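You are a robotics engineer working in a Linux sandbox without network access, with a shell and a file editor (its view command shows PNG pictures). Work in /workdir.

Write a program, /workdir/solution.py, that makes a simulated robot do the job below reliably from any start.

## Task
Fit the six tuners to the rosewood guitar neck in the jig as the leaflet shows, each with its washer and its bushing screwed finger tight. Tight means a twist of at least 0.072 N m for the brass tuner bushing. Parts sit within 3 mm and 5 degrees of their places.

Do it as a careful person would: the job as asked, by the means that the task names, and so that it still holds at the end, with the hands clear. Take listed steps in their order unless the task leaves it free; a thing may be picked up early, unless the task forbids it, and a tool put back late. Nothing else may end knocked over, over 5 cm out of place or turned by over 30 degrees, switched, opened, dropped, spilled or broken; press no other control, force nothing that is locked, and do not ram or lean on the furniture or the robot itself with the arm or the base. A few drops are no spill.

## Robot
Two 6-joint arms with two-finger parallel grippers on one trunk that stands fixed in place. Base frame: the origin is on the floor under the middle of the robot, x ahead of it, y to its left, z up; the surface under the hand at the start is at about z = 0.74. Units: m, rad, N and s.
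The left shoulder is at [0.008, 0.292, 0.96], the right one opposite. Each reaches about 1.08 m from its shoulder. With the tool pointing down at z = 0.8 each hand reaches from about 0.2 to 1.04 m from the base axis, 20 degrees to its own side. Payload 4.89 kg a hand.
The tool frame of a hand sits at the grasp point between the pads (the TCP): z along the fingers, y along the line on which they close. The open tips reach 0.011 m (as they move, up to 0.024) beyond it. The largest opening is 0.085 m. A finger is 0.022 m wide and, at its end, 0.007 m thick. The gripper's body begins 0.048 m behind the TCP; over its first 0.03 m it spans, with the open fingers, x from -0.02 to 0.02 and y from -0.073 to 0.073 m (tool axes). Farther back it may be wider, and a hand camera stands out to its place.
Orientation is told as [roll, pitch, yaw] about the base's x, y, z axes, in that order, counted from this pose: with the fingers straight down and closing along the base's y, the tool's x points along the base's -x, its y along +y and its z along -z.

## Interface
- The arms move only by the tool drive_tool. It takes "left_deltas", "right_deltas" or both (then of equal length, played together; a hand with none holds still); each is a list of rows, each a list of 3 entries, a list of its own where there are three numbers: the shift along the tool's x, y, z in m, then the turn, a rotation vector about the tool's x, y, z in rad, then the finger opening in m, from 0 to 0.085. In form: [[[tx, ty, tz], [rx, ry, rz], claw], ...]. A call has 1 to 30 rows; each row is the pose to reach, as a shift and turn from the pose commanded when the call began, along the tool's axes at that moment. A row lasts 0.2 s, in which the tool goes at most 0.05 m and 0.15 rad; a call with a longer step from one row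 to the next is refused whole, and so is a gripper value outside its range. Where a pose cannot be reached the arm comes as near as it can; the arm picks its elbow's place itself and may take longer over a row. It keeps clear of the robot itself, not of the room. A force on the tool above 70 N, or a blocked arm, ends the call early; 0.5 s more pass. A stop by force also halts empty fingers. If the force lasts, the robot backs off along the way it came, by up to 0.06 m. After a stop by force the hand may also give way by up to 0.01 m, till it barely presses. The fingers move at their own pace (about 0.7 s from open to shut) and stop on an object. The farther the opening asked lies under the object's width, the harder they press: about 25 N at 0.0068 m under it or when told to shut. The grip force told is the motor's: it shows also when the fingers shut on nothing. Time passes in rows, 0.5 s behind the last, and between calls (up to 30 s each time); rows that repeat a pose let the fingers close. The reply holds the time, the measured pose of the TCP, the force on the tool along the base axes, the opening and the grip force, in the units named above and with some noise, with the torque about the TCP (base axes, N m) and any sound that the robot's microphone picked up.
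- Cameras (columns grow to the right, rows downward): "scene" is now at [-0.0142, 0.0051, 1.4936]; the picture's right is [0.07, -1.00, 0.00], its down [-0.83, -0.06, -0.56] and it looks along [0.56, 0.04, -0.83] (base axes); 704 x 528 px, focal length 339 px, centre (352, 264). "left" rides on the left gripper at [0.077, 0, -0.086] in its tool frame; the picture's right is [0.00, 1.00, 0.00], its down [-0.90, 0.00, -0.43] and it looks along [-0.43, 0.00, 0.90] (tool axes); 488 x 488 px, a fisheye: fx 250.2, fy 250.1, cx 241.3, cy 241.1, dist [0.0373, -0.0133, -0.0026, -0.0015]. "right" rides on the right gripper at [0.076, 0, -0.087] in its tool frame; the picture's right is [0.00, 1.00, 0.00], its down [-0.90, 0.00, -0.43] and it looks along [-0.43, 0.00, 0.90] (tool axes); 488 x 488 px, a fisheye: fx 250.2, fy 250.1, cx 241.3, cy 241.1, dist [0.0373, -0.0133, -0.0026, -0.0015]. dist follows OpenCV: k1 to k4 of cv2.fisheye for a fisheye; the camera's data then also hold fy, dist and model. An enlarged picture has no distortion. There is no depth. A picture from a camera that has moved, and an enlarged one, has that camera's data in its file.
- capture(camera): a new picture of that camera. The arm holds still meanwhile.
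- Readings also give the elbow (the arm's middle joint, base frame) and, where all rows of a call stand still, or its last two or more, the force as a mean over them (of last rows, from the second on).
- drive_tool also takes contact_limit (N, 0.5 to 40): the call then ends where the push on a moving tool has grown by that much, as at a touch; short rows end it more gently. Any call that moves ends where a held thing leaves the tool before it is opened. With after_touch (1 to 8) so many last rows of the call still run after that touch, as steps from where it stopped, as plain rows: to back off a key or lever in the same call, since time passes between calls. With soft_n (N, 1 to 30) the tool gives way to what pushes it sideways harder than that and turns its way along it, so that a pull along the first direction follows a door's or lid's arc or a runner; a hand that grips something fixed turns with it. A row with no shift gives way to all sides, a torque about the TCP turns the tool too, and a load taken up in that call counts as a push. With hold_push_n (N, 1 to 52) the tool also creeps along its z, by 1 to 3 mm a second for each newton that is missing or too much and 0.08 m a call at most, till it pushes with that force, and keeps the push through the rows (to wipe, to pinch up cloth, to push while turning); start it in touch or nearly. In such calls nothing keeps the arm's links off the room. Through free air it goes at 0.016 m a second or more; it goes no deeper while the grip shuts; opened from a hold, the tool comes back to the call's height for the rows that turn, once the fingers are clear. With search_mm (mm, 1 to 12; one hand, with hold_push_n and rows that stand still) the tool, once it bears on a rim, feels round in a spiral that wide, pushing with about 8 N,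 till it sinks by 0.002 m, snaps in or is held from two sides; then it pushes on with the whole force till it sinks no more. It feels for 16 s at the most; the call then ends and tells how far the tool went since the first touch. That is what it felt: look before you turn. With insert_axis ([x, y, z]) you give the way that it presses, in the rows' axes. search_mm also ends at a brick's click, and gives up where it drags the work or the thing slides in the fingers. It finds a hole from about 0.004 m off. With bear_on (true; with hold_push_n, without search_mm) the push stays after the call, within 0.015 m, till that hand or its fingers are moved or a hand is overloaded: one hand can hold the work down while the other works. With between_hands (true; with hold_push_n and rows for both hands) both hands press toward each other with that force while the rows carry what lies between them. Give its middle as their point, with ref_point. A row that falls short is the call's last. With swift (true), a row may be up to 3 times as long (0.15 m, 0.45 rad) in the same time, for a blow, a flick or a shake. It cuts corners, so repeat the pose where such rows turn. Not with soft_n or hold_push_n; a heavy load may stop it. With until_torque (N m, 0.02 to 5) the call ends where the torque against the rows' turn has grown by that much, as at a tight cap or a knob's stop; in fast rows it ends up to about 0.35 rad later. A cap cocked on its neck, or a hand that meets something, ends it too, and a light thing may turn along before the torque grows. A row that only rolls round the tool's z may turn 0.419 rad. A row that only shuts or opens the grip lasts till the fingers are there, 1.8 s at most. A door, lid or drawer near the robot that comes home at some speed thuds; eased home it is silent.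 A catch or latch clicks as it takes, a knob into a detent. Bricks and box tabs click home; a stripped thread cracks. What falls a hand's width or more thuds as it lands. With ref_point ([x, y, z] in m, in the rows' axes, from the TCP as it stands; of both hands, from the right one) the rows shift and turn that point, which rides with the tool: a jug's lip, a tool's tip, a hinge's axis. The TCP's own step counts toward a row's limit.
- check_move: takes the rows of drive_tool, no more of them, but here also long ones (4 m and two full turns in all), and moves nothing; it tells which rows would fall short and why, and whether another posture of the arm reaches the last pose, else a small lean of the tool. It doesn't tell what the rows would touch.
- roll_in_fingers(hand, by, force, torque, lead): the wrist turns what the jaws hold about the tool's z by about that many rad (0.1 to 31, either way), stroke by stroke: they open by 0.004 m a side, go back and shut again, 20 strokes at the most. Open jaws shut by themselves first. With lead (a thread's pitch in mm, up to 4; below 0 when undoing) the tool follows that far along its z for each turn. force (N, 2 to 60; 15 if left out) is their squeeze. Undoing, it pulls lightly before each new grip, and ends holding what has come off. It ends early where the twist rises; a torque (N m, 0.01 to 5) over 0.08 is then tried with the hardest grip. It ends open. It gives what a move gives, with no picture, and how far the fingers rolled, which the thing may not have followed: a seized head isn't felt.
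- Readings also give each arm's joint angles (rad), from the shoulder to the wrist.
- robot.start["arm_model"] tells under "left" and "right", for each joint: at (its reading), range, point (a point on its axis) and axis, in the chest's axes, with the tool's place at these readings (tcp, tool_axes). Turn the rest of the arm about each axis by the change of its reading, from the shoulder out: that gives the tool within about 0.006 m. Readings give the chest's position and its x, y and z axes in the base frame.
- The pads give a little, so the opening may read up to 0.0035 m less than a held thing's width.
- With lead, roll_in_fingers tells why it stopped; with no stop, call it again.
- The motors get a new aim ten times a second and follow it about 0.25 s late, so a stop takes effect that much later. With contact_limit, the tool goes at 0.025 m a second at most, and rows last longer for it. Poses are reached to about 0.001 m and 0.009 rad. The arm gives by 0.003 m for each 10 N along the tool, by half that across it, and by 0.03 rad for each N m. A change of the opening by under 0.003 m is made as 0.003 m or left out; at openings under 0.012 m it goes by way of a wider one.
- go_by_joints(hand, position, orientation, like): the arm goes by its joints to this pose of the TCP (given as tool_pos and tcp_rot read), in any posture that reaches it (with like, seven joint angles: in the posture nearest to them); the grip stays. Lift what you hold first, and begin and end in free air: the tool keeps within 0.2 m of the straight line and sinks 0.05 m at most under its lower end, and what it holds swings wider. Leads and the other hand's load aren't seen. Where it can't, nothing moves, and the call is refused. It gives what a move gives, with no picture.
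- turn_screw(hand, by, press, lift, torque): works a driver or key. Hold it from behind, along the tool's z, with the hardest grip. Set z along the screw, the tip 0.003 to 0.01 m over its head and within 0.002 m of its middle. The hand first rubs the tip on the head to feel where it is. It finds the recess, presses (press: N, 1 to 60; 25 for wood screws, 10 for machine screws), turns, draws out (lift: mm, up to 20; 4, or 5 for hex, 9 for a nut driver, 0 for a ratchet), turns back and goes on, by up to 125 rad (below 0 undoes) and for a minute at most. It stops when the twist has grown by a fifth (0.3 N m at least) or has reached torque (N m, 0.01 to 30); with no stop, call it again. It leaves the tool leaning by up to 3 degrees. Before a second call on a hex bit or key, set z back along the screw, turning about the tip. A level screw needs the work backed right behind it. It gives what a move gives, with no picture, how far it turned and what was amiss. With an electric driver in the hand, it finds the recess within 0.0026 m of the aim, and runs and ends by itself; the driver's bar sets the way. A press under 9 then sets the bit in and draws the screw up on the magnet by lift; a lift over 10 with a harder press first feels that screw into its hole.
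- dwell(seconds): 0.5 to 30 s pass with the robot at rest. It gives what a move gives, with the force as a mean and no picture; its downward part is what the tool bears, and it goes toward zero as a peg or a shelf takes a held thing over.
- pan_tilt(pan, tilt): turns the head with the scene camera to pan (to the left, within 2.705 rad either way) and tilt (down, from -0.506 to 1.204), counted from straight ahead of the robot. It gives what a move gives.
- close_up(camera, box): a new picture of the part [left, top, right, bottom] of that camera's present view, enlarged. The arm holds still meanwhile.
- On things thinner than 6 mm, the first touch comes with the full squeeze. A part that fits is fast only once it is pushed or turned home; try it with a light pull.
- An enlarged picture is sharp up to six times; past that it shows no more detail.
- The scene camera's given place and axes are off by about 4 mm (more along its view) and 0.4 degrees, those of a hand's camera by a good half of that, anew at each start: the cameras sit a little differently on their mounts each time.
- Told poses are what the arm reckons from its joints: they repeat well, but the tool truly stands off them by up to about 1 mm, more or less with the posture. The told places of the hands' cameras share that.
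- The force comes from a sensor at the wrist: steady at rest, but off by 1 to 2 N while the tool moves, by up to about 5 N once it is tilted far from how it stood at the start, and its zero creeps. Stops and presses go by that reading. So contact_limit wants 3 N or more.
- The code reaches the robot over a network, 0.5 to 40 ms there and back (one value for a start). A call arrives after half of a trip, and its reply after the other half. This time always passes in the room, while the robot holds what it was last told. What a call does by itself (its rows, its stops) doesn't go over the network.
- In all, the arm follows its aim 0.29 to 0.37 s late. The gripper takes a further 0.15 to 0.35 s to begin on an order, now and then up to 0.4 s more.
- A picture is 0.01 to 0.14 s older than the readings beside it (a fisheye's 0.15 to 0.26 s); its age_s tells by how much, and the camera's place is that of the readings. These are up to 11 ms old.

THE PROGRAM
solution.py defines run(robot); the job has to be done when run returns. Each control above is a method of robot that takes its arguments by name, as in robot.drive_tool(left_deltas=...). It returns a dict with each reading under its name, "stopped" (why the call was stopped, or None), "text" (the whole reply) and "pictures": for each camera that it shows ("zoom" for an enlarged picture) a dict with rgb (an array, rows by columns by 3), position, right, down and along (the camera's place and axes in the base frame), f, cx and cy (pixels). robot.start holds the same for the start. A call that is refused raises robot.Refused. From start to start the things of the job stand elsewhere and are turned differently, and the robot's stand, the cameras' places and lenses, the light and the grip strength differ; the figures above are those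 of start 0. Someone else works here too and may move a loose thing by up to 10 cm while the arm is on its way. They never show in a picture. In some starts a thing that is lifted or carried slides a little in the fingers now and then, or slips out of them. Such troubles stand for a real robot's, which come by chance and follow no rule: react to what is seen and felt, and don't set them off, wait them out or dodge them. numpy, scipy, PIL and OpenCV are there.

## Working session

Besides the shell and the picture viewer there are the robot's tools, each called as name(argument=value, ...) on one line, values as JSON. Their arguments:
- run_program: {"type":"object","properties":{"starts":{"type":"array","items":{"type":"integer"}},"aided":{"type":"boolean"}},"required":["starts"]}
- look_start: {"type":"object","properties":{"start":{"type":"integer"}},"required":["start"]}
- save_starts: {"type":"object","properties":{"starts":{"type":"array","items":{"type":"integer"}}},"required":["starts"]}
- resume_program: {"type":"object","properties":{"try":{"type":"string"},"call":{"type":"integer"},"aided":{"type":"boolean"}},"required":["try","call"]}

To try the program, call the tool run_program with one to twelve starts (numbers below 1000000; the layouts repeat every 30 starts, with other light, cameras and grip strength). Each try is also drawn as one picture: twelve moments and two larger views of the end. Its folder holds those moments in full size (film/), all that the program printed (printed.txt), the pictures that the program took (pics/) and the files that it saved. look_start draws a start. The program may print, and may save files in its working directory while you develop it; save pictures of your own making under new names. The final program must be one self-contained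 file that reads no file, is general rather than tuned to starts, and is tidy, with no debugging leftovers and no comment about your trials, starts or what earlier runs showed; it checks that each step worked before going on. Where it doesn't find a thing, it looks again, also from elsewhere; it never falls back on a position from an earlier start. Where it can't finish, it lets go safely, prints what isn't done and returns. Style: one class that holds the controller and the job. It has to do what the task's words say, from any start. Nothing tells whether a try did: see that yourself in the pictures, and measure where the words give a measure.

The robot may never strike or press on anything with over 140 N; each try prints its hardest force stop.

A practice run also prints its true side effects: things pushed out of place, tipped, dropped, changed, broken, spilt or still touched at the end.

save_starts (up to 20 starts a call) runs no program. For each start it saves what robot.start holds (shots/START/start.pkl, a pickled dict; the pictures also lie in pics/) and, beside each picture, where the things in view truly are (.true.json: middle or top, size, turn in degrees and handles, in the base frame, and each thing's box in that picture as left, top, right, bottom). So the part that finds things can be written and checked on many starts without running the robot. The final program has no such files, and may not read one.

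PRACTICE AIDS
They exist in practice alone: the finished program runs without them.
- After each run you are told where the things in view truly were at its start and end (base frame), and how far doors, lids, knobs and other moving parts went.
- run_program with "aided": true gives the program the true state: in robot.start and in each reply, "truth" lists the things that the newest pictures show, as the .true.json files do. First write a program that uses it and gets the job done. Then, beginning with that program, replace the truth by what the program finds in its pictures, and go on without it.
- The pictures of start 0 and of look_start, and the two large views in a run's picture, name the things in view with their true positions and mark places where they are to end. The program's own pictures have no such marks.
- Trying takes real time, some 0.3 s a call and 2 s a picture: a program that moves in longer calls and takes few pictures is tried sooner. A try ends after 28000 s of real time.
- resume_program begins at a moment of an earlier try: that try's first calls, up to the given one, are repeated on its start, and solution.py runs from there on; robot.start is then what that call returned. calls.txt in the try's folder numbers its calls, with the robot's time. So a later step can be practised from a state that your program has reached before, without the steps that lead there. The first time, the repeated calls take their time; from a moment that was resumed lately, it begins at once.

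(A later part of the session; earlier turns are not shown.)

View /workdir/v/a.png

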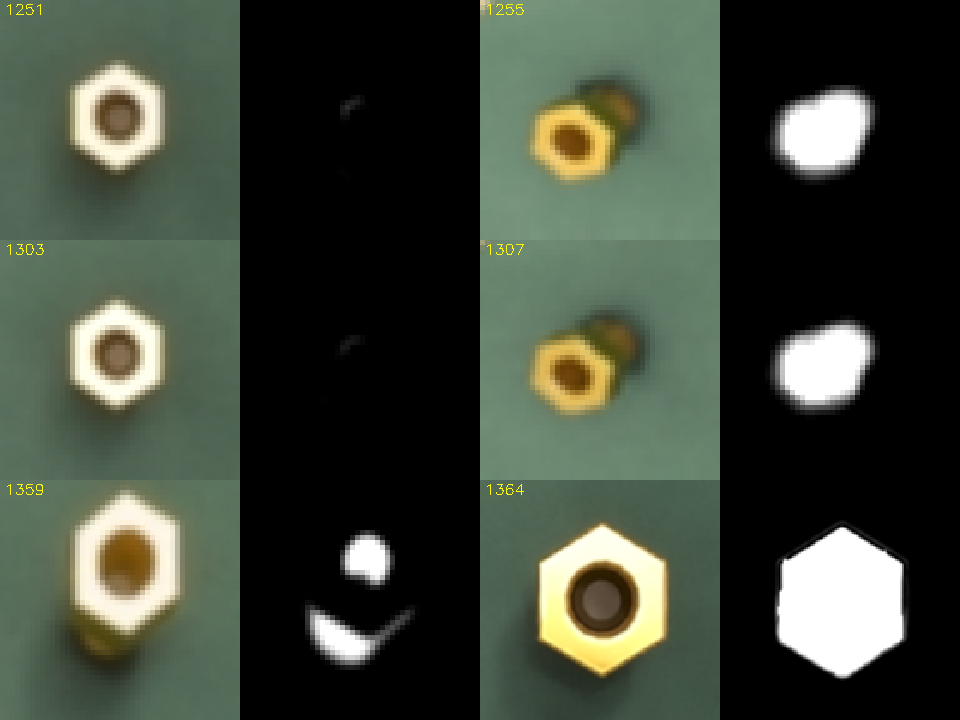

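```bash
cd /workdir; wc -l src/*.py; cat src/00_head.py src/10_geometry.py src/20_vision.py
```

```text
   28 src/00_head.py
   67 src/10_geometry.py
  218 src/20_vision.py
  202 src/30_parts.py
  223 src/50_control.py
   70 src/55_setup.py
  240 src/60_handling.py
   59 src/65_tuners.py
   78 src/70_neck.py
   46 src/75_washers.py
  124 src/80_bushings.py
   55 src/85_job.py
    4 src/90_run.py
 1414 total
from types import SimpleNamespace

import cv2
import numpy as np
from scipy import ndimage
from scipy.spatial.transform import Rotation

MM = 0.001
DEG = np.pi / 180
UP = np.array([0.0, 0.0, 1.0])
LEFT, RIGHT = "left", "right"

FINGERS_DOWN = np.diag([-1.0, 1.0, -1.0])
TIP_REACH = np.array([[0, 12, 20, 30, 40, 60, 85], [24.1, 24.5, 24.3, 23.5, 22.4, 18.8, 10.9]]) * MM
TIP = 24.3 * MM * UP
WIDE = 85 * MM
WRIST_RANGE = 2.93
WRIST_OFFSET = 0.133
RESTS = [(0.38, 0.43), (0.72, 0.35)]
BENCH_END = -0.615
BENCH_FRONT = -0.22
TABLE = 0.74
MAT_THICKNESS = 9 * MM
CLEAR = 0.11
MAT_COLOUR = (-0.225, -0.185)
VIEW_ERROR = 0.4 * MM
MOUNT_SPREAD = [3 * MM] * 3 + [0.3 * DEG] * 3
MOUNT_REACHES = np.array([7, 5, 4, 3, 2, 1, 0.6, 0.4, 0.4]) * MM
# ---------------------------------------------------------------- geometry

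def turn(yaw=0.0, pitch=0.0, roll=0.0):
    return Rotation.from_euler("ZYX", [yaw, pitch, roll]).as_matrix()


def tool_axes(pose):
    """Axes of a tool pose [x, y, z, yaw, pitch, roll]; a positive pitch raises the camera."""
    return turn(*pose[3:]) @ FINGERS_DOWN


def rotation(vector):
    return Rotation.from_rotvec(vector).as_matrix()


def make_pose(position, axes, near_yaw):
    yaw, pitch, roll = Rotation.from_matrix(axes @ FINGERS_DOWN).as_euler("ZYX")
    return np.array([*position, near_yaw + wrap(yaw - near_yaw), pitch, roll])


def pose_for(point, target, yaw, pitch=0.0):
    """The tool pose that puts a point of the tool's frame on the target."""
    return np.array([*(target - turn(yaw, pitch) @ FINGERS_DOWN @ point), yaw, pitch, 0.0])


def wrist_of(pose):
    return pose[:3] - 0.21 * tool_axes(pose)[:, 2]


def raised(pose, height):
    return pose + height * np.array([0, 0, 1, 0, 0, 0])


def yaw_of(axes):
    return np.arctan2(axes[1, 0], axes[0, 0])


def wrap(angle):
    return (angle + np.pi) % (2 * np.pi) - np.pi


def tip_reach(opening):
    """How far the fingertips stand out beyond the TCP."""
    return float(np.interp(opening, *TIP_REACH))


def ring(radius, z, corners=24):
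    a = np.arange(corners) * 2 * np.pi / corners
    return np.stack([radius * np.cos(a), radius * np.sin(a), np.full(corners, z)], 1)


def slab(length, width, rounding, heights, centre=(0.0, 0.0)):
    """Corner points of a rounded rectangle at each of the heights."""
    a = np.radians([q * 90 + d for q in range(4) for d in (1, 30, 60, 89)])
    x = np.sign(np.cos(a)) * (length / 2 - rounding) + rounding * np.cos(a) + centre[0]
    y = np.sign(np.sin(a)) * (width / 2 - rounding) + rounding * np.sin(a) + centre[1]
    return np.vstack([np.stack([x, y, np.full(len(a), z)], 1) for z in heights])


def block(x, y, z):
    return np.array([[a, b, c] for a in x for b in y for c in z], float)


def placed(parts, position, axes):
    return [part @ axes.T + position for part in parts]


# ---------------------------------------------------------------- vision

def camera_axes(picture):
    u, _, v = np.linalg.svd(np.array([picture[k] for k in ("right", "down", "along")], float).T)
    return u @ v


def make_view(picture):
    return SimpleNamespace(
        rgb=np.asarray(picture["rgb"]), f=picture["f"], centre=np.array([picture["cx"], picture["cy"]], float),
        position=np.array(picture["position"], float), axes=camera_axes(picture), hand=[])


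def mounted(view, mount):
    """The view of a hand's camera, set in its place on the tool."""
    position, axes = view.tool
    return SimpleNamespace(**{**vars(view), "position": position + axes @ mount[:3],
                              "axes": axes @ Rotation.from_rotvec(mount[3:]).as_matrix()})


def fisheye_pixels(lens, rays):
    off_axis = np.hypot(rays[..., :1], rays[..., 1:2]) + 1e-9
    angle = np.arctan2(off_axis, rays[..., 2:])
    bent = angle * (1 + sum(k * angle ** (2 * n + 2) for n, k in enumerate(lens["dist"])))
    return rays[..., :2] / off_axis * bent * [lens["f"], lens["fy"]] + [lens["cx"], lens["cy"]]


def project(view, points):
    q = (np.asarray(points) - view.position) @ view.axes
    return view.f * q[..., :2] / np.maximum(q[..., 2:], 1e-3) + view.centre - 0.5


def plan_view(view, image, centre, half, step):
    """The image redrawn on the level plane through centre (rows along x, columns along y),
    and the place of each of its pixels."""
    nx, ny = (np.broadcast_to(half, 2) / step).astype(int)
    x, y = np.meshgrid(np.arange(-nx, nx + 1) * step, np.arange(-ny, ny + 1) * step, indexing="ij")
    grid = np.stack([x, y, np.zeros_like(x)], -1) + centre
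    uv = project(view, grid).astype(np.float32)
    return cv2.remap(image, uv[..., 0], uv[..., 1], cv2.INTER_LINEAR), grid


def colours(view, blur=0.8):
    """Log ratios of red and of blue to green, and the smoothed picture."""
    rgb = cv2.GaussianBlur(view.rgb.astype(np.float32), (0, 0), blur) + 5
    return np.log(rgb[..., 0] / rgb[..., 1]), np.log(rgb[..., 2] / rgb[..., 1]), rgb


def white_balance(view):
    """Gains that give the mat its true colour, or None where too little of it shows."""
    red, blue, rgb = colours(view, 1.2)
    mat = (red < -0.1) & (blue < -0.03) & (rgb[..., 1] > 40)
    if mat.mean() < 0.15:
        return None
    gains = np.exp([MAT_COLOUR[0] - np.median(red[mat]), 0, MAT_COLOUR[1] - np.median(blue[mat])])
    return gains / gains.min()


def ramp(value, low, high):
    return np.clip((value - low) / (high - low), 0, 1).astype(np.float32)


def greyness(view):
    red, blue, _ = colours(view, 0.6)
    return ramp(np.hypot(red - 0.01, 0.7 * (blue + 0.05)), 0.15, 0.06)


def silveriness(view):
    """Greyness without the haze that glare spreads round a shiny thing."""
    grey, light = greyness(view), colours(view, 0.6)[2].mean(-1)
    return grey * ramp(light / (cv2.dilate(light * grey, np.ones((13, 13), np.uint8)) + 1), 0.35, 0.8)


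def greenness(view):
    red, blue, _ = colours(view, 1.2)
    return ramp(red, -0.04, -0.16) * ramp(blue, 0.08, -0.02) * ramp(blue, -0.6, -0.45)


def brassiness(view):
    """Deep yellow, with the glaring faces that adjoin it and the bores that it encloses."""
    red, blue, rgb = colours(view)
    brass = ramp(blue + 0.5 * np.maximum(red, 0), -0.35, -0.75) * ramp(red, 0.75, 0.55)
    both = np.minimum(brass + ramp(rgb[..., 1], 215, 250) * ramp(red, 0.2, 0.1), 1)
    patches = cv2.connectedComponents((both > 0.3).astype(np.uint8))[1]
    share = np.bincount(patches.ravel(), brass.ravel()) / np.bincount(patches.ravel())
    brass = np.where(share[patches] > 0.15, both, brass)
    filled = ndimage.binary_fill_holes(ndimage.binary_closing(brass > 0.2, iterations=2))
    return np.maximum(brass, ndimage.binary_erosion(filled, iterations=2))


def paintedness(view):
    rgb = colours(view)[2]
    paint = rgb[..., 0] - 2 * rgb[..., 1] + rgb[..., 2]
    return ramp(paint, 0, max(np.percentile(paint, 97), 30))


def woodiness(view):
    red, blue, _ = colours(view)
    return ramp(red - blue, 0.15, 0.45) * (1 - darkness(view))


def darkness(view):
    light = colours(view)[2].mean(-1)
    return ramp(light / np.percentile(light, 85), 0.7, 0.15)


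def inside(polygon, pixels):
    """Depth of the pixels in a convex polygon that cv2.convexHull has ordered."""
    side = np.roll(polygon, -1, 0) - polygon
    inward = np.stack([-side[:, 1], side[:, 0]], 1) / (np.linalg.norm(side, axis=1)[:, None] + 1e-9)
    return (pixels @ inward.T - (polygon * inward).sum(1)).min(1)


def outline(view, parts, hiding, spacing=5.0):
    """Samples on the visible outline of convex parts: the two corners that each lies between,
    its share of the way from the first to the second, and its outward normal."""
    corners = [project(view, part) for part in parts + hiding]
    hulls = [cv2.convexHull(c.astype(np.float32), returnPoints=False)[:, 0] for c in corners]
    samples, offset = [], 0
    for k, (uv, hull) in enumerate(zip(corners[:len(parts)], hulls)):
        after = np.roll(hull, -1)
        side = uv[after] - uv[hull]
        length = np.linalg.norm(side, axis=1) + 1e-9
        way = np.linspace(0, length.sum(), int(np.clip(length.sum() / spacing, 12, 120)), endpoint=False)
        n = np.searchsorted(np.cumsum(length), way, side="right")
        share = (way - np.cumsum(length)[n] + length[n]) / length[n]
        pixels = uv[hull[n]] + side[n] * share[:, None]
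        seen = np.ones(len(n), bool)
        for j in range(len(corners)):
            if j != k:
                seen &= inside(corners[j][hulls[j]], pixels) < -2
        normal = np.stack([side[n, 1], -side[n, 0]], 1) / length[n, None]
        samples.append([a[seen] for a in (hull[n] + offset, after[n] + offset, share, normal)])
        offset += len(uv)
    return [np.concatenate(column) for column in zip(*samples)]


def find_edges(image, pixels, normals, reach):
    """Offset along each normal at which the image falls most steeply, and that fall."""
    way = np.arange(-reach - 3, reach + 3.01, 0.5)
    spots = pixels[:, None] + way[None, :, None] * normals[:, None]
    profile = ndimage.map_coordinates(image, [spots[..., 1], spots[..., 0]], order=1, cval=np.nan)
    fall = -ndimage.gaussian_filter1d(profile, 2, axis=1, order=1)[:, 5:-5] * 8
    in_picture = np.isfinite(profile[:, len(way) // 2])
    fall, way = np.nan_to_num(fall), way[5:-5]
    best = (fall * (1 - 0.4 * (way / reach) ** 2))[:, 1:-1].argmax(1) + 1
    before, peak, after = (fall[np.arange(len(best)), best + d] for d in (-1, 0, 1))
    fine = np.clip(0.5 * (before - after) / np.minimum(before - 2 * peak + after, -1e-9), -1, 1)
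    return way[best] + 0.5 * fine, peak, in_picture


def fit_outlines(images, scene, guess, spread, reaches, contrast=0.12):
    """Fit parameters so that modelled outlines lie on the edges of the images.

    scene(parameters) gives for each image its view, the convex parts that stand out in it and
    the parts that may hide them. spread is how far each parameter may be off its guess, and
    reaches are the search widths of the rounds in metres. Returns the parameters and, for each
    image, the share of the outline that was found in place."""
    guess, spread = np.array(guess, float), np.array(spread, float)
    x, shares = guess.copy(), []

    def sampled(parameters, samples):
        spots = []
        for (view, parts, _), (first, second, share, _) in zip(scene(parameters), samples):
            uv = project(view, np.vstack(parts))
            spots.append(uv[first] + (uv[second] - uv[first]) * share[:, None])
        return spots

    for reach in reaches:
        sights = scene(x)
        samples = [outline(*sight) for sight in sights]
        spots = sampled(x, samples)
        offsets, weights, shares = [], [], []
        for image, (view, parts, _), sample, pixels in zip(images, sights, samples, spots):
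            scale = view.f / max((np.vstack(parts).mean(0) - view.position) @ view.axes[:, 2], 0.02)
            width = max(2.5, reach * scale)
            offset, fall, in_picture = find_edges(image, pixels, sample[3], width)
            offsets.append(offset)
            weights.append(np.where(fall > contrast, 1 / (0.3 * width), 0))
            hits = (fall > contrast) & (abs(offset) < max(1.5, 0.0004 * scale))
            shares.append(hits.sum() / max(in_picture.sum(), 0.5 * len(hits), 1))
        offsets, weights = np.concatenate(offsets), np.concatenate(weights)
        normals, spots = np.vstack([s[3] for s in samples]), np.vstack(spots)
        slopes = np.stack([((np.vstack(sampled(x + 0.01 * step, samples)) - spots) * normals).sum(1) * 100
                           for step in np.diag(spread)], 1)
        change = np.zeros(len(x))
        for _ in range(8):
            w = weights ** 2 / (1 + (weights * (offsets - slopes @ change)) ** 2) ** 2
            change = np.linalg.solve(slopes.T @ (slopes * w[:, None]) + np.eye(len(x)),
                                     slopes.T @ (w * offsets) + (guess - x) / spread)
        x = x + change * spread
    return x, shares


def find_circles(view, centre, radii, half):
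    """The middle of level, concentric edges of these radii near centre, be they bright or dark."""
    step = 0.05 * MM
    light = np.sqrt(colours(view, 0.6)[2])
    plan, grid = plan_view(view, light, centre, half + max(radii) + step, step)
    slopes = np.gradient(cv2.GaussianBlur(plan, (0, 0), 1.5), axis=(0, 1))
    votes, margin = 0, int(max(radii) / step)
    for way in ring(1, 0, 48)[:, :2]:
        along = np.linalg.norm(way[0] * slopes[0] + way[1] * slopes[1], axis=-1)
        across = np.linalg.norm(way[1] * slopes[0] - way[0] * slopes[1], axis=-1)
        edge = np.sqrt(np.maximum(along - across, 0))
        votes = votes + sum(np.roll(edge, -np.round(way * radius / step).astype(int), (0, 1)) for radius in radii)
    votes = cv2.GaussianBlur(votes, (0, 0), 1.5)[margin:-margin, margin:-margin]
    return grid[margin:-margin, margin:-margin][np.unravel_index(votes.argmax(), votes.shape)]


def silhouette(view, parts):
    mask = np.zeros(view.rgb.shape[:2], np.uint8)
    for part in parts:
        hull = cv2.convexHull(np.clip(project(view, part), -2000, 2000).astype(np.float32))
        cv2.fillConvexPoly(mask, np.round(hull * 16).astype(np.int32), 1, cv2.LINE_8, 4)
    return mask
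```

```bash
cd /workdir; cat src/30_parts.py src/50_control.py
```

```text
def find_shapes(view, kinds, centre, half):
    """Things of the kinds that stand near centre, at its height, by template matching; best first."""
    lift, step = kinds[0].height * UP, kinds[0].grain
    slant = (centre - view.position) / (centre - view.position)[2]
    size = int((1.2 * max(np.linalg.norm(np.vstack(k.solid), axis=1).max() for k in kinds) + 2 * MM) / step)
    image = kinds[0].tint(view) * (1 - silhouette(view, view.hand))
    plan, grid = plan_view(view, image, centre + lift, np.add(half, size * step), step)
    grid = grid[size:-size, size:-size]
    trials = [(kind, yaw) for kind in kinds for yaw in kind.yaws]
    score, choice = np.full(grid.shape[:2], -1.0), np.zeros(grid.shape[:2], int)
    for k, (kind, yaw) in enumerate(trials):
        shape = np.zeros((2 * size + 1, 2 * size + 1), np.uint8)
        for part in placed(kind.solid, -lift, turn(yaw)):
            corners = (part - part[:, 2:] * slant)[:, 1::-1] / step + size
            cv2.fillConvexPoly(shape, cv2.convexHull(np.round(corners * 16).astype(np.int32)), 1, cv2.LINE_8, 4)
        rim = cv2.dilate(shape, np.ones((3, 3), np.uint8), iterations=max(int(2 * MM / step), 2, size // 8))
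        pattern = np.where(shape, 1 / shape.sum(), -1.0 * rim / (rim.sum() - shape.sum()))
        result = cv2.matchTemplate(plan, pattern.astype(np.float32), cv2.TM_CCORR)
        choice[result > score] = k
        score = np.maximum(score, result)
    things = []
    while score.max() > kinds[0].least:
        best = np.unravel_index(score.argmax(), score.shape)
        kind, yaw = trials[choice[best]]
        things.append(make_thing(kind, grid[best] - lift, turn(yaw), score[best]))
        score[np.linalg.norm(grid - grid[best], axis=-1) < kind.spacing] = -1
    return things


def refine(thing, views, spread, reaches, frame=np.eye(3)):
    """The thing fitted to its outlines in the views. spread is how far it may be shifted (mm) and turned
    (degrees) along the frame's axes; its score becomes the least share of outline found in a view.
    The arm's errors differ with its posture, so the last view counts and the others may lie a little aside."""
    kind = thing.kind
    groups = [(parts, sign) for parts, sign in ((kind.edged, 1), (kind.holes, -1)) if parts]

    def moved(x, view):
        aside = np.r_[x[6:], 0] * (view is not views[-1])
        return thing.position + frame @ x[:3] + aside, rotation(frame @ x[3:6]) @ thing.axes

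    def scene(x):
        return [(view, placed(parts, *moved(x, view)), placed(kind.plain, *moved(x, view)) + view.hand)
                for view in views for parts, _ in groups]

    images = [sign * tint for tint in map(kind.tint, views) for _, sign in groups]
    spread = np.r_[np.maximum(spread, 1e-3) * np.repeat([MM, DEG], 3), VIEW_ERROR, VIEW_ERROR]
    x, shares = fit_outlines(images, scene, np.zeros(8), spread, np.array(reaches) * MM)
    return make_thing(kind, *moved(x, views[-1]), np.reshape(shares, (len(views), -1)).mean(1).min())


def crossing(first, second):
    """Where a thing is that two views, each paired with its match, have found in an assumed plane."""
    lift = first[1].kind.height * UP
    across, sums = np.eye(3) * 1e-3, first[1].position * 1e-3
    for view, thing in (first, second):
        ray = thing.position + lift - view.position
        flat = np.eye(3) - np.outer(ray, ray) / (ray @ ray)
        across, sums = across + flat, sums + flat @ thing.position
    return np.linalg.solve(across, sums)


def make_thing(kind, position, axes, score=0.0):
    return SimpleNamespace(kind=kind, position=position, axes=axes, score=score)


def is_among(thing, kinds):
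    return any(thing.kind is kind for kind in kinds)


def point_of(thing, point):
    return thing.position + thing.axes @ point


# ---------------------------------------------------------------- the parts

def finger_pads(opening):
    face = slab(22 * MM, 37.5 * MM, 3.7 * MM, [0], (0, tip_reach(opening) - 18.75 * MM))[:, [0, 2, 1]]
    return [np.vstack([face + [0, side * (opening / 2 + back), 0] for back in (0, 6.5 * MM)]) for side in (-1, 1)]


def finger_links(opening):
    tip = tip_reach(opening) * UP
    backs = [block((-13, 13), (5 * side, 20 * side), (-30, 3)) * MM + [0, side * opening / 2, 0] for side in (-1, 1)]
    return [part + tip for part in backs + [block((-13, 13), (-60, 60), (-45, -36)) * MM]]


def make_kind(name, tint, edged=(), holes=(), plain=(), solid=None, rest=0.0, least=0.5, **search):
    """What a sort of thing looks like. In the image that tint makes, its edged parts are bright, its
    holes are dark and its plain parts only hide. Its solid parts make the template, which is sought
    at the given yaws and grain in the plane at its height; two such things lie spacing apart, and
    rest above the mat when they are loose."""
    return SimpleNamespace(name=name, tint=tint, edged=list(edged), holes=list(holes), plain=list(plain),
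                           solid=solid or [*edged, *plain], rest=rest, least=least, **search)


def tuner_kind(name, side, up=UP):
    """A tuner at rest, with its origin on the ground under the middle of its body. Its post is up and its
    key toward -x; or else it has toppled so that another of its directions is up, with the post toward +x."""
    foot = np.array([1.5 * MM, 2 * MM * side, 0])
    parts = [slab(20.8 * MM, 19.9 * MM, 0.8 * MM, [0, 10.1 * MM]),
             slab(14 * MM, 18 * MM, 5 * MM, [5.9 * MM, 10.7 * MM], (-25.3 * MM, -4 * MM * side)),
             slab(10 * MM, 4 * MM, 0.5 * MM, [7 * MM, 9 * MM], (-14.5 * MM, -4 * MM * side)),
             np.vstack([ring(3 * MM, 10 * MM), ring(3 * MM, 38 * MM)]) + foot]
    toppled = up is not UP
    frame = Rotation.align_vectors([UP, [1, 0, 0]], [up, UP], [1e6, 1])[0].as_matrix() if toppled else np.eye(3)
    points = np.vstack(parts) @ frame.T
    body, key, shaft, post = placed(parts, -np.r_[(frame @ parts[0].mean(0))[:2], points[:, 2].min()], frame)
    heights = parts[0] @ np.round(up)
    face = body[heights > heights.max() - MM]
    return make_kind(name, greyness, [face, key] + [post] * toppled, plain=[shaft] + [post] * (not toppled),
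                     post=post.mean(0), key=key.mean(0), height=10 * MM, spacing=26 * MM, grain=MM,
                     least=0.43 if toppled else 0.5, yaws=np.arange(0, 360, 8) * DEG)


BASS = tuner_kind("bass tuner", 1)
TREBLE = tuner_kind("treble tuner", -1)
TOPPLED = [tuner_kind("toppled tuner", side, np.array(up) * [1, side, 1])
           for side in (1, -1) for up in ([0, -1, 0], [-1, 0, 0], [-0.09, 1, 0], [-0.09, 0.94, -0.33])]
TUNERS = [BASS, TREBLE, *TOPPLED]

PLATE_HEIGHT = 28.4 * MM
POCKET_DEPTH = 4 * MM
POCKETS = [np.array([25.5 * row, 44.0 * place, 0]) * MM for row in (-1, 1) for place in (-1, 0, 1)]
PLATE = make_kind(
    "jig", paintedness, holes=[slab(21.8 * MM, 20.9 * MM, 0.7 * MM, [0], pocket[:2]) for pocket in POCKETS],
    height=0, least=0.35, spacing=0.1, grain=2 * MM, yaws=np.arange(-30, 31, 2) * DEG,
    solid=[block(x, (-68, 68), [0]) * MM for x in ((-40, -36.5), (-14.5, 14.5), (36.5, 40))]
    + [block((-40, 40), y, [0]) * MM for y in ((-68, -54.5), (-33.5, -10.5), (10.5, 33.5), (54.5, 68))])

HOLES = [np.array([24.0 * row, 44.0 * place, 0]) * MM for row in (-1, 1) for place in (-1, 0, 1)]
NECK = make_kind("neck", darkness, [ring(5 * MM, 0) + hole for hole in HOLES], rest=40 * MM,
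                 height=0, spacing=0.1, grain=MM, yaws=np.arange(-30, 31, 2) * DEG)
NECK_SEAT = np.array([0, 2, 20.6]) * MM
NECK_GRIPS = {LEFT: (-105 * MM, 43.5 * MM), RIGHT: (-435 * MM, 52.5 * MM)}
NECK_TILES = [(0.13, 0), (0.13, 0.18), (0.13, -0.18), (-0.1, 0)]

POST_HEIGHT = 14 * MM
POST = np.vstack([ring(3 * MM, -3 * MM), ring(3 * MM, POST_HEIGHT)])
SEAT = make_kind("hole", woodiness, holes=[ring(5 * MM, 0)], plain=[POST])

WASHER_TOP = 1.6 * MM
WASHER = make_kind(
    "washer", silveriness, [ring(7.68 * MM, WASHER_TOP)], [ring(4.53 * MM, WASHER_TOP)], rest=8 * MM,
    solid=[np.vstack([np.roll(ring(r * MM, WASHER_TOP), k, 0)[:2] for r in (4.5, 7.7)]) for k in range(24)],
    height=WASHER_TOP, spacing=10 * MM, grain=0.5 * MM, yaws=[0.0])
FRONT_TILES = [(-0.12, -0.29), (-0.12, -0.07), (-0.12, -0.51), (-0.1, 0.15),
               (0.12, 0.15), (0.12, -0.07), (0.12, -0.29), (-0.09, 0.36)]

HEAD_HEIGHT = 5 * MM
THREAD_LENGTH = 9 * MM
THREAD_PITCH_MM = 0.75
TIGHT = 0.072
BETWEEN_FINGERS = np.array([-33, 0, 24]) * MM
BUSHING = [np.vstack([ring(6.93 * MM, z, 6) for z in (0, HEAD_HEIGHT)]) @ turn(30 * DEG),
           np.vstack([ring(4 * MM, z) for z in (-THREAD_LENGTH, 0)])]


def bushing_kind(name, tipped, yaws):
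    """A bushing at rest, with its origin on the ground under its head. Its axis, from the thread to
    the head, is tipped from upright toward +x by so many degrees."""
    axes = turn(0, tipped * DEG)
    middle = axes @ UP * HEAD_HEIGHT / 2
    shoulder = -middle * [1, 1, 0] - np.vstack(placed(BUSHING, 0, axes))[:, 2].min() * UP
    return make_kind(name, brassiness, placed(BUSHING, shoulder, axes), head=shoulder + middle, frame=axes,
                     height=6 * MM, spacing=13 * MM, least=0.3, grain=0.5 * MM, yaws=np.arange(*yaws) * DEG)


FLAT = bushing_kind("bushing", 90, (0, 360, 10))
TILTED = bushing_kind("tilted bushing", 77.5, (0, 360, 10))
UPRIGHT = bushing_kind("upright bushing", 0, (0, 60, 10))
UPENDED = bushing_kind("upended bushing", 180, (0, 60, 10))
LYING, STANDING = [FLAT, TILTED], [UPRIGHT, UPENDED]
BUSHINGS = LYING + STANDING
HEAD = make_kind("bushing's head", brassiness, [BUSHING[0] - HEAD_HEIGHT / 2 * UP])

TUNER_TILES = [(-0.09, 0.15), (0.09, 0.17), (-0.09, 0.36), (0.11, 0.36), (-0.12, -0.07)]


def make_grasp(point, turned, pitch, opening, width, hover=30 * MM, at=TIP, slack=2.5 * MM):
    """How a thing is taken: a point of it and where that is to lie at the tool, the tool's yaw against
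    the thing's, its pitch, the opening before and after, the height from which it comes down, and by
    how much the fingers may stop short."""
    return SimpleNamespace(point=np.array(point, float), turned=turned, pitch=pitch, opening=opening, width=width,
                           hover=hover, at=at, slack=slack)


def pad_corner(pitch, height):
    """The point between the pads that lies in the lower corner of leaning fingers, so high above it."""
    inset = height / (np.cos(pitch) + abs(np.sin(pitch)))
    return TIP + [np.sign(pitch) * (inset - 11 * MM), 0, -inset]


def hand_points(opening):
    """Points in the fingers' ends, and points on the links and the gripper's body behind them."""
    def pairs(across, outward, back):
        points = block(across, outward, -np.array(back)) * MM + [0, opening / 2, 0] + TIP
        return np.vstack([points, points * [1, -1, 1]])

    return [pairs(np.linspace(-11, 11, 12), (-2, 0, 2, 4.5, 7), (0, 5, 10, 15)),
            np.vstack([pairs((-13, 0, 13), (9, 19), (24, 34)), pairs((-19, 0, 19), (16, 39), (44, 58))])]


class TunerFitter:
    """Drives the two arms and their cameras, and fits the tuners to the neck with them."""

    def __init__(self, robot):
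        self.robot = robot
        self.now = robot.start
        self.base, self.lens, self.mount, self.aim, self.claw = {}, {}, {}, {}, {}
        for hand in (LEFT, RIGHT):
            self.base[hand] = np.add(self.now["chest position"], self.now["arm_model"][hand]["point"][0])
            self.aim[hand] = pose = self.pose(hand)
            self.claw[hand] = WIDE
            self.lens[hand] = lens = self.now["pictures"][hand]
            axes = tool_axes(pose)
            self.mount[hand] = np.r_[(lens["position"] - pose[:3]) @ axes,
                                     Rotation.from_matrix(axes.T @ camera_axes(lens)).as_rotvec()]
        self.gains = {}
        self.floor = TABLE + MAT_THICKNESS
        self.jig = None
        self.seats = []
        self.seen = []
        self.fitted = []
        self.taken_at = {}
        self.staging = None
        self.setbacks = 0
        self.dice = np.random.default_rng(0)
        self.done = []

    # ------------------------------------------------------------ moving

    def call(self, name, **arguments):
        reply = getattr(self.robot, name)(**arguments)
        if "left_tool_pos" in reply:
            self.now = reply
        return reply

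    def pose(self, hand):
        """The measured pose, with the yaw counted on through half turns as the wrist stands."""
        roll, pitch, yaw = self.now[hand + "_tcp_rot"]
        joints = self.now[hand + "_joint angles"]
        wound = (joints[6] - joints[0]) * (1 if hand == LEFT else -1)
        return np.array([*self.now[hand + "_tool_pos"], wound + wrap(yaw - wound), pitch, roll])

    def width(self, hand):
        return self.now[hand + "_width"]

    def distance(self, hand, spot):
        return np.linalg.norm((spot - self.base[hand])[:2])

    def outward(self, hand, spot):
        x, y, _ = spot - self.base[hand]
        return np.arctan2(y, x)

    def wrist_yaw(self, hand, spot, yaw, period=2 * np.pi):
        """Of the yaws a period apart, the one nearest to the middle of the wrist's range over the spot."""
        skew = np.arcsin(min(WRIST_OFFSET / self.distance(hand, spot), 0.7))
        middle = self.outward(hand, spot) + (skew if hand == LEFT else -skew)
        return middle + np.clip((yaw - middle + period / 2) % period - period / 2, -WRIST_RANGE, WRIST_RANGE)

    def rows(self, hand, poses):
        start, axes = self.aim[hand][:3], tool_axes(self.aim[hand])
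        rows, last = [], np.zeros(3)
        for pose in poses:
            short = Rotation.from_matrix(axes.T @ tool_axes(pose)).as_rotvec()
            long = short * (1 - 2 * np.pi / max(np.linalg.norm(short), 1e-9))
            last = long if np.linalg.norm(long - last) < np.linalg.norm(short - last) - 1 else short
            rows.append([((pose[:3] - start) @ axes).tolist(), last.tolist(), self.claw[hand]])
        return rows

    def drive(self, goals, step=0.04, hold=0, **options):
        """Take the hands to their goal poses along straight lines; False if something stopped them."""
        starts = {hand: self.aim[hand] for hand in goals}
        ways = {hand: goals[hand] - starts[hand] for hand in goals}
        count = int(max(max(np.linalg.norm(way[:3]) / step, abs(way[3:]).sum() / 0.14) for way in ways.values())) + 1
        shares = np.r_[np.arange(1, count + 1) / count, np.ones(hold)]
        for first in range(0, len(shares), 20):
            paths = {hand: starts[hand] + np.outer(shares[first:first + 20], ways[hand]) for hand in goals}
            deltas = {hand + "_deltas": self.rows(hand, path) for hand, path in paths.items()}
            reply = self.call("drive_tool", **deltas, **options)
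            stopped = reply["stopped"]
            for hand, path in paths.items():
                start, way, pose = starts[hand], ways[hand], self.pose(hand)
                got = (pose - start)[:3] @ way[:3] / max(way[:3] @ way[:3], 1e-9)
                self.aim[hand] = start + np.clip(got, 0, 1) * way if stopped else path[-1]
                miss = abs(pose - self.aim[hand])
                if miss[:3].max() > 8 * MM or miss[3:].max() > 0.05 or "now the measured one" in reply["text"]:
                    self.aim[hand], stopped = pose, True
            if stopped:
                return False
        return True

    def move(self, hand, pose, **options):
        if not self.drive({hand: pose}, **options):
            raise RuntimeError(f"the {hand} arm was stopped on its way")

    def lift(self, hand, height, **options):
        self.move(hand, raised(self.aim[hand], height), **options)

    def hub(self, hand, pose):
        """An upright pose at an easy distance from the arm's base, on the way out to a pose."""
        way = (pose[:3] - self.base[hand])[:2]
        way *= np.clip(np.linalg.norm(way), 0.42, 0.75) / np.linalg.norm(way)
        return np.array([*(self.base[hand][:2] + way), pose[2], pose[3], 0, 0])

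    def ways(self, hand, pose):
        """Corners of the straight way to a pose, over all that stands on the mat, and of a roundabout one."""
        here = self.aim[hand]
        if np.linalg.norm((pose - here)[:2]) < 0.01 and abs(pose - here)[3:].max() < 0.1:
            return [[pose]]
        start, end = (raised(corner, max(self.floor + CLEAR - corner[2], 0)) for corner in (here, pose))
        return [[start, end, pose], [start, self.hub(hand, start), self.hub(hand, end), end, pose]]

    def route(self, hand, pose, *onward):
        """The first way to a pose that the arm can take and then go on through more poses, or None.
        The wrist has to stay over the bench, which ends at a wall."""
        if self.jig and wrist_of(pose)[1] < self.jig.position[1] + BENCH_END:
            return None
        for corners in self.ways(hand, pose):
            path, last = [], self.aim[hand]
            for corner in [*corners, *onward]:
                count = int(max(np.linalg.norm((corner - last)[:3]) / 0.15, abs(corner - last)[3:].max() / 0.5)) + 1
                path += [last + (corner - last) * (k + 1) / count for k in range(count)]
                last = corner
            if "fall short" not in self.call("check_move", **{hand + "_deltas": self.rows(hand, path)})["text"]:
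                return corners
        return None

    def travel(self, hand, pose, claw=None):
        *corners, goal = self.route(hand, pose) or self.ways(hand, pose)[0]
        for corner in corners:
            if min(abs(corner - self.aim[hand]).max(), abs(corner - goal).max()) > 5 * MM:
                self.move(hand, corner)
            self.claw[hand] = claw or self.claw[hand]
        self.claw[hand] = claw or self.claw[hand]
        self.move(hand, goal, hold=3)
        self.aim[hand] = (self.aim[hand] + self.pose(hand)) / 2

    def settle(self, hand, point, target):
        """Bring a point of the tool's frame onto the target. The arm moves in steps of a millimetre,
        so a slight lean makes up what is left of the way."""
        upright = tool_axes(self.aim[hand])
        lever = upright @ point
        leaned = np.zeros(3)
        for _ in range(7):
            pose = self.pose(hand)
            miss = target - pose[:3] - tool_axes(pose) @ point
            if np.linalg.norm(miss[:2]) < 0.3 * MM and abs(miss[2]) < 0.8 * MM:
                return
            steps = np.round((miss + leaned) / MM) * MM
            leaned = (miss + leaned - steps) * [1, 1, 0]
            lean = np.cross(UP, leaned) / min(lever[2], -0.02)
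            self.move(hand, make_pose(self.aim[hand][:3] + steps, rotation(lean) @ upright, pose[3]), hold=2)

    def feel_down(self, hand, depth, limit=3.0, step=1.5 * MM):
        """Go down until the hand, or what it holds, touches; False if nothing did."""
        return not self.drive({hand: raised(self.aim[hand], -depth)}, step=step, contact_limit=limit)

    def set_claw(self, openings):
        self.claw.update(openings)
        self.taken_at = {hand: pose for hand, pose in self.taken_at.items() if self.claw[hand] == 0}
        for hold in (0, 2):
            self.drive({hand: self.aim[hand] for hand in openings}, hold=hold)

    def park(self, hand, spot):
        """Put a hand up at its own side, well away from a spot."""
        rests = [np.array([x, y if hand == LEFT else -y, 1.08, 0, 0, 0]) for x, y in RESTS]
        rests.sort(key=lambda rest: np.linalg.norm(rest - self.aim[hand]))
        rest = max(rests, key=lambda rest: min(np.linalg.norm((rest[:3] - spot)[:2]), 0.42))
        if np.linalg.norm(self.aim[hand] - rest) > 0.02:
            self.travel(hand, rest)

    def make_room(self, hand, spot):
        self.park(RIGHT if hand == LEFT else LEFT, spot)

    # ------------------------------------------------------------ looking

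    def look(self, hand, spot, radius):
        """An enlarged picture of the hand's camera that shows the spot and this much round it."""
        pose, lens, mount = self.pose(hand), self.lens[hand], self.mount[hand]
        axes = tool_axes(pose)
        rays = ((ring(radius, 0, 8) + spot - pose[:3]) @ axes - mount[:3]) @ rotation(mount[3:])
        pixels = fisheye_pixels(lens, rays)
        size = lens["rgb"].shape[0]
        half = np.clip(np.ptp(pixels, axis=0).max() / 2, size / 12, size / 3)
        middle = np.clip((pixels.min(0) + pixels.max(0)) / 2, half, size - half)
        reply = self.call("close_up", camera=hand, box=np.r_[middle - half, middle + half].tolist())
        view = make_view(reply["pictures"]["zoom"])
        gains = white_balance(view)
        self.gains[hand] = self.gains.get(hand, 1.0) if gains is None else gains
        view.rgb = np.minimum(view.rgb * self.gains[hand], 255).astype(np.uint8)
        view.tool, view.opening = (pose[:3], axes), self.width(hand)
        view.hand = placed(finger_pads(view.opening) + finger_links(view.opening), *view.tool)
        return mounted(view, mount)

    def viewpoint(self, hand, spot, distance, yaw=None):
        """A pose from which the camera looks down on the spot, past the fingers. Very near the arm's
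        base and very far from it the hand leans, so that it gets there."""
        lean = np.interp(self.distance(hand, spot), [0.16, 0.33, 0.72, 1.0], [25, 0, 0, -30]) * DEG
        yaw = self.outward(hand, spot) if yaw is None else yaw
        aside = 8 * DEG
        sight = self.mount[hand][:3] + distance * np.array([-np.sin(aside), 0, np.cos(aside)])
        return pose_for(sight, spot, yaw, aside + lean * np.cos(yaw - self.outward(hand, spot)))

    def look_down(self, spot, distance, radius):
        """A picture from above, by the left hand unless the spot lies far over on the other side."""
        far = self.distance(LEFT, spot) > max(min(self.distance(RIGHT, spot) + 0.36, 0.84), self.distance(RIGHT, spot))
        for hand in (RIGHT, LEFT) if far else (LEFT, RIGHT):
            self.make_room(hand, spot)
            pose = self.viewpoint(hand, spot, distance)
            if self.route(hand, pose):
                self.travel(hand, pose)
                return self.look(hand, spot, radius)
        raise LookupError("no camera gets over the spot")

    def look_round(self, spot, height, opening, radius):
        """Slanted views of a spot from two sides, taken with the left fingertips so high over it."""
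        self.make_room(LEFT, spot)
        middle, views = self.wrist_yaw(LEFT, spot, 0.0), []
        for yaw in sorted([middle - 50 * DEG, middle + 50 * DEG], key=lambda yaw: abs(yaw - self.aim[LEFT][3])):
            self.travel(LEFT, pose_for(TIP, spot + height * UP, yaw), opening)
            views.append(self.look(LEFT, spot, radius))
        return views
```

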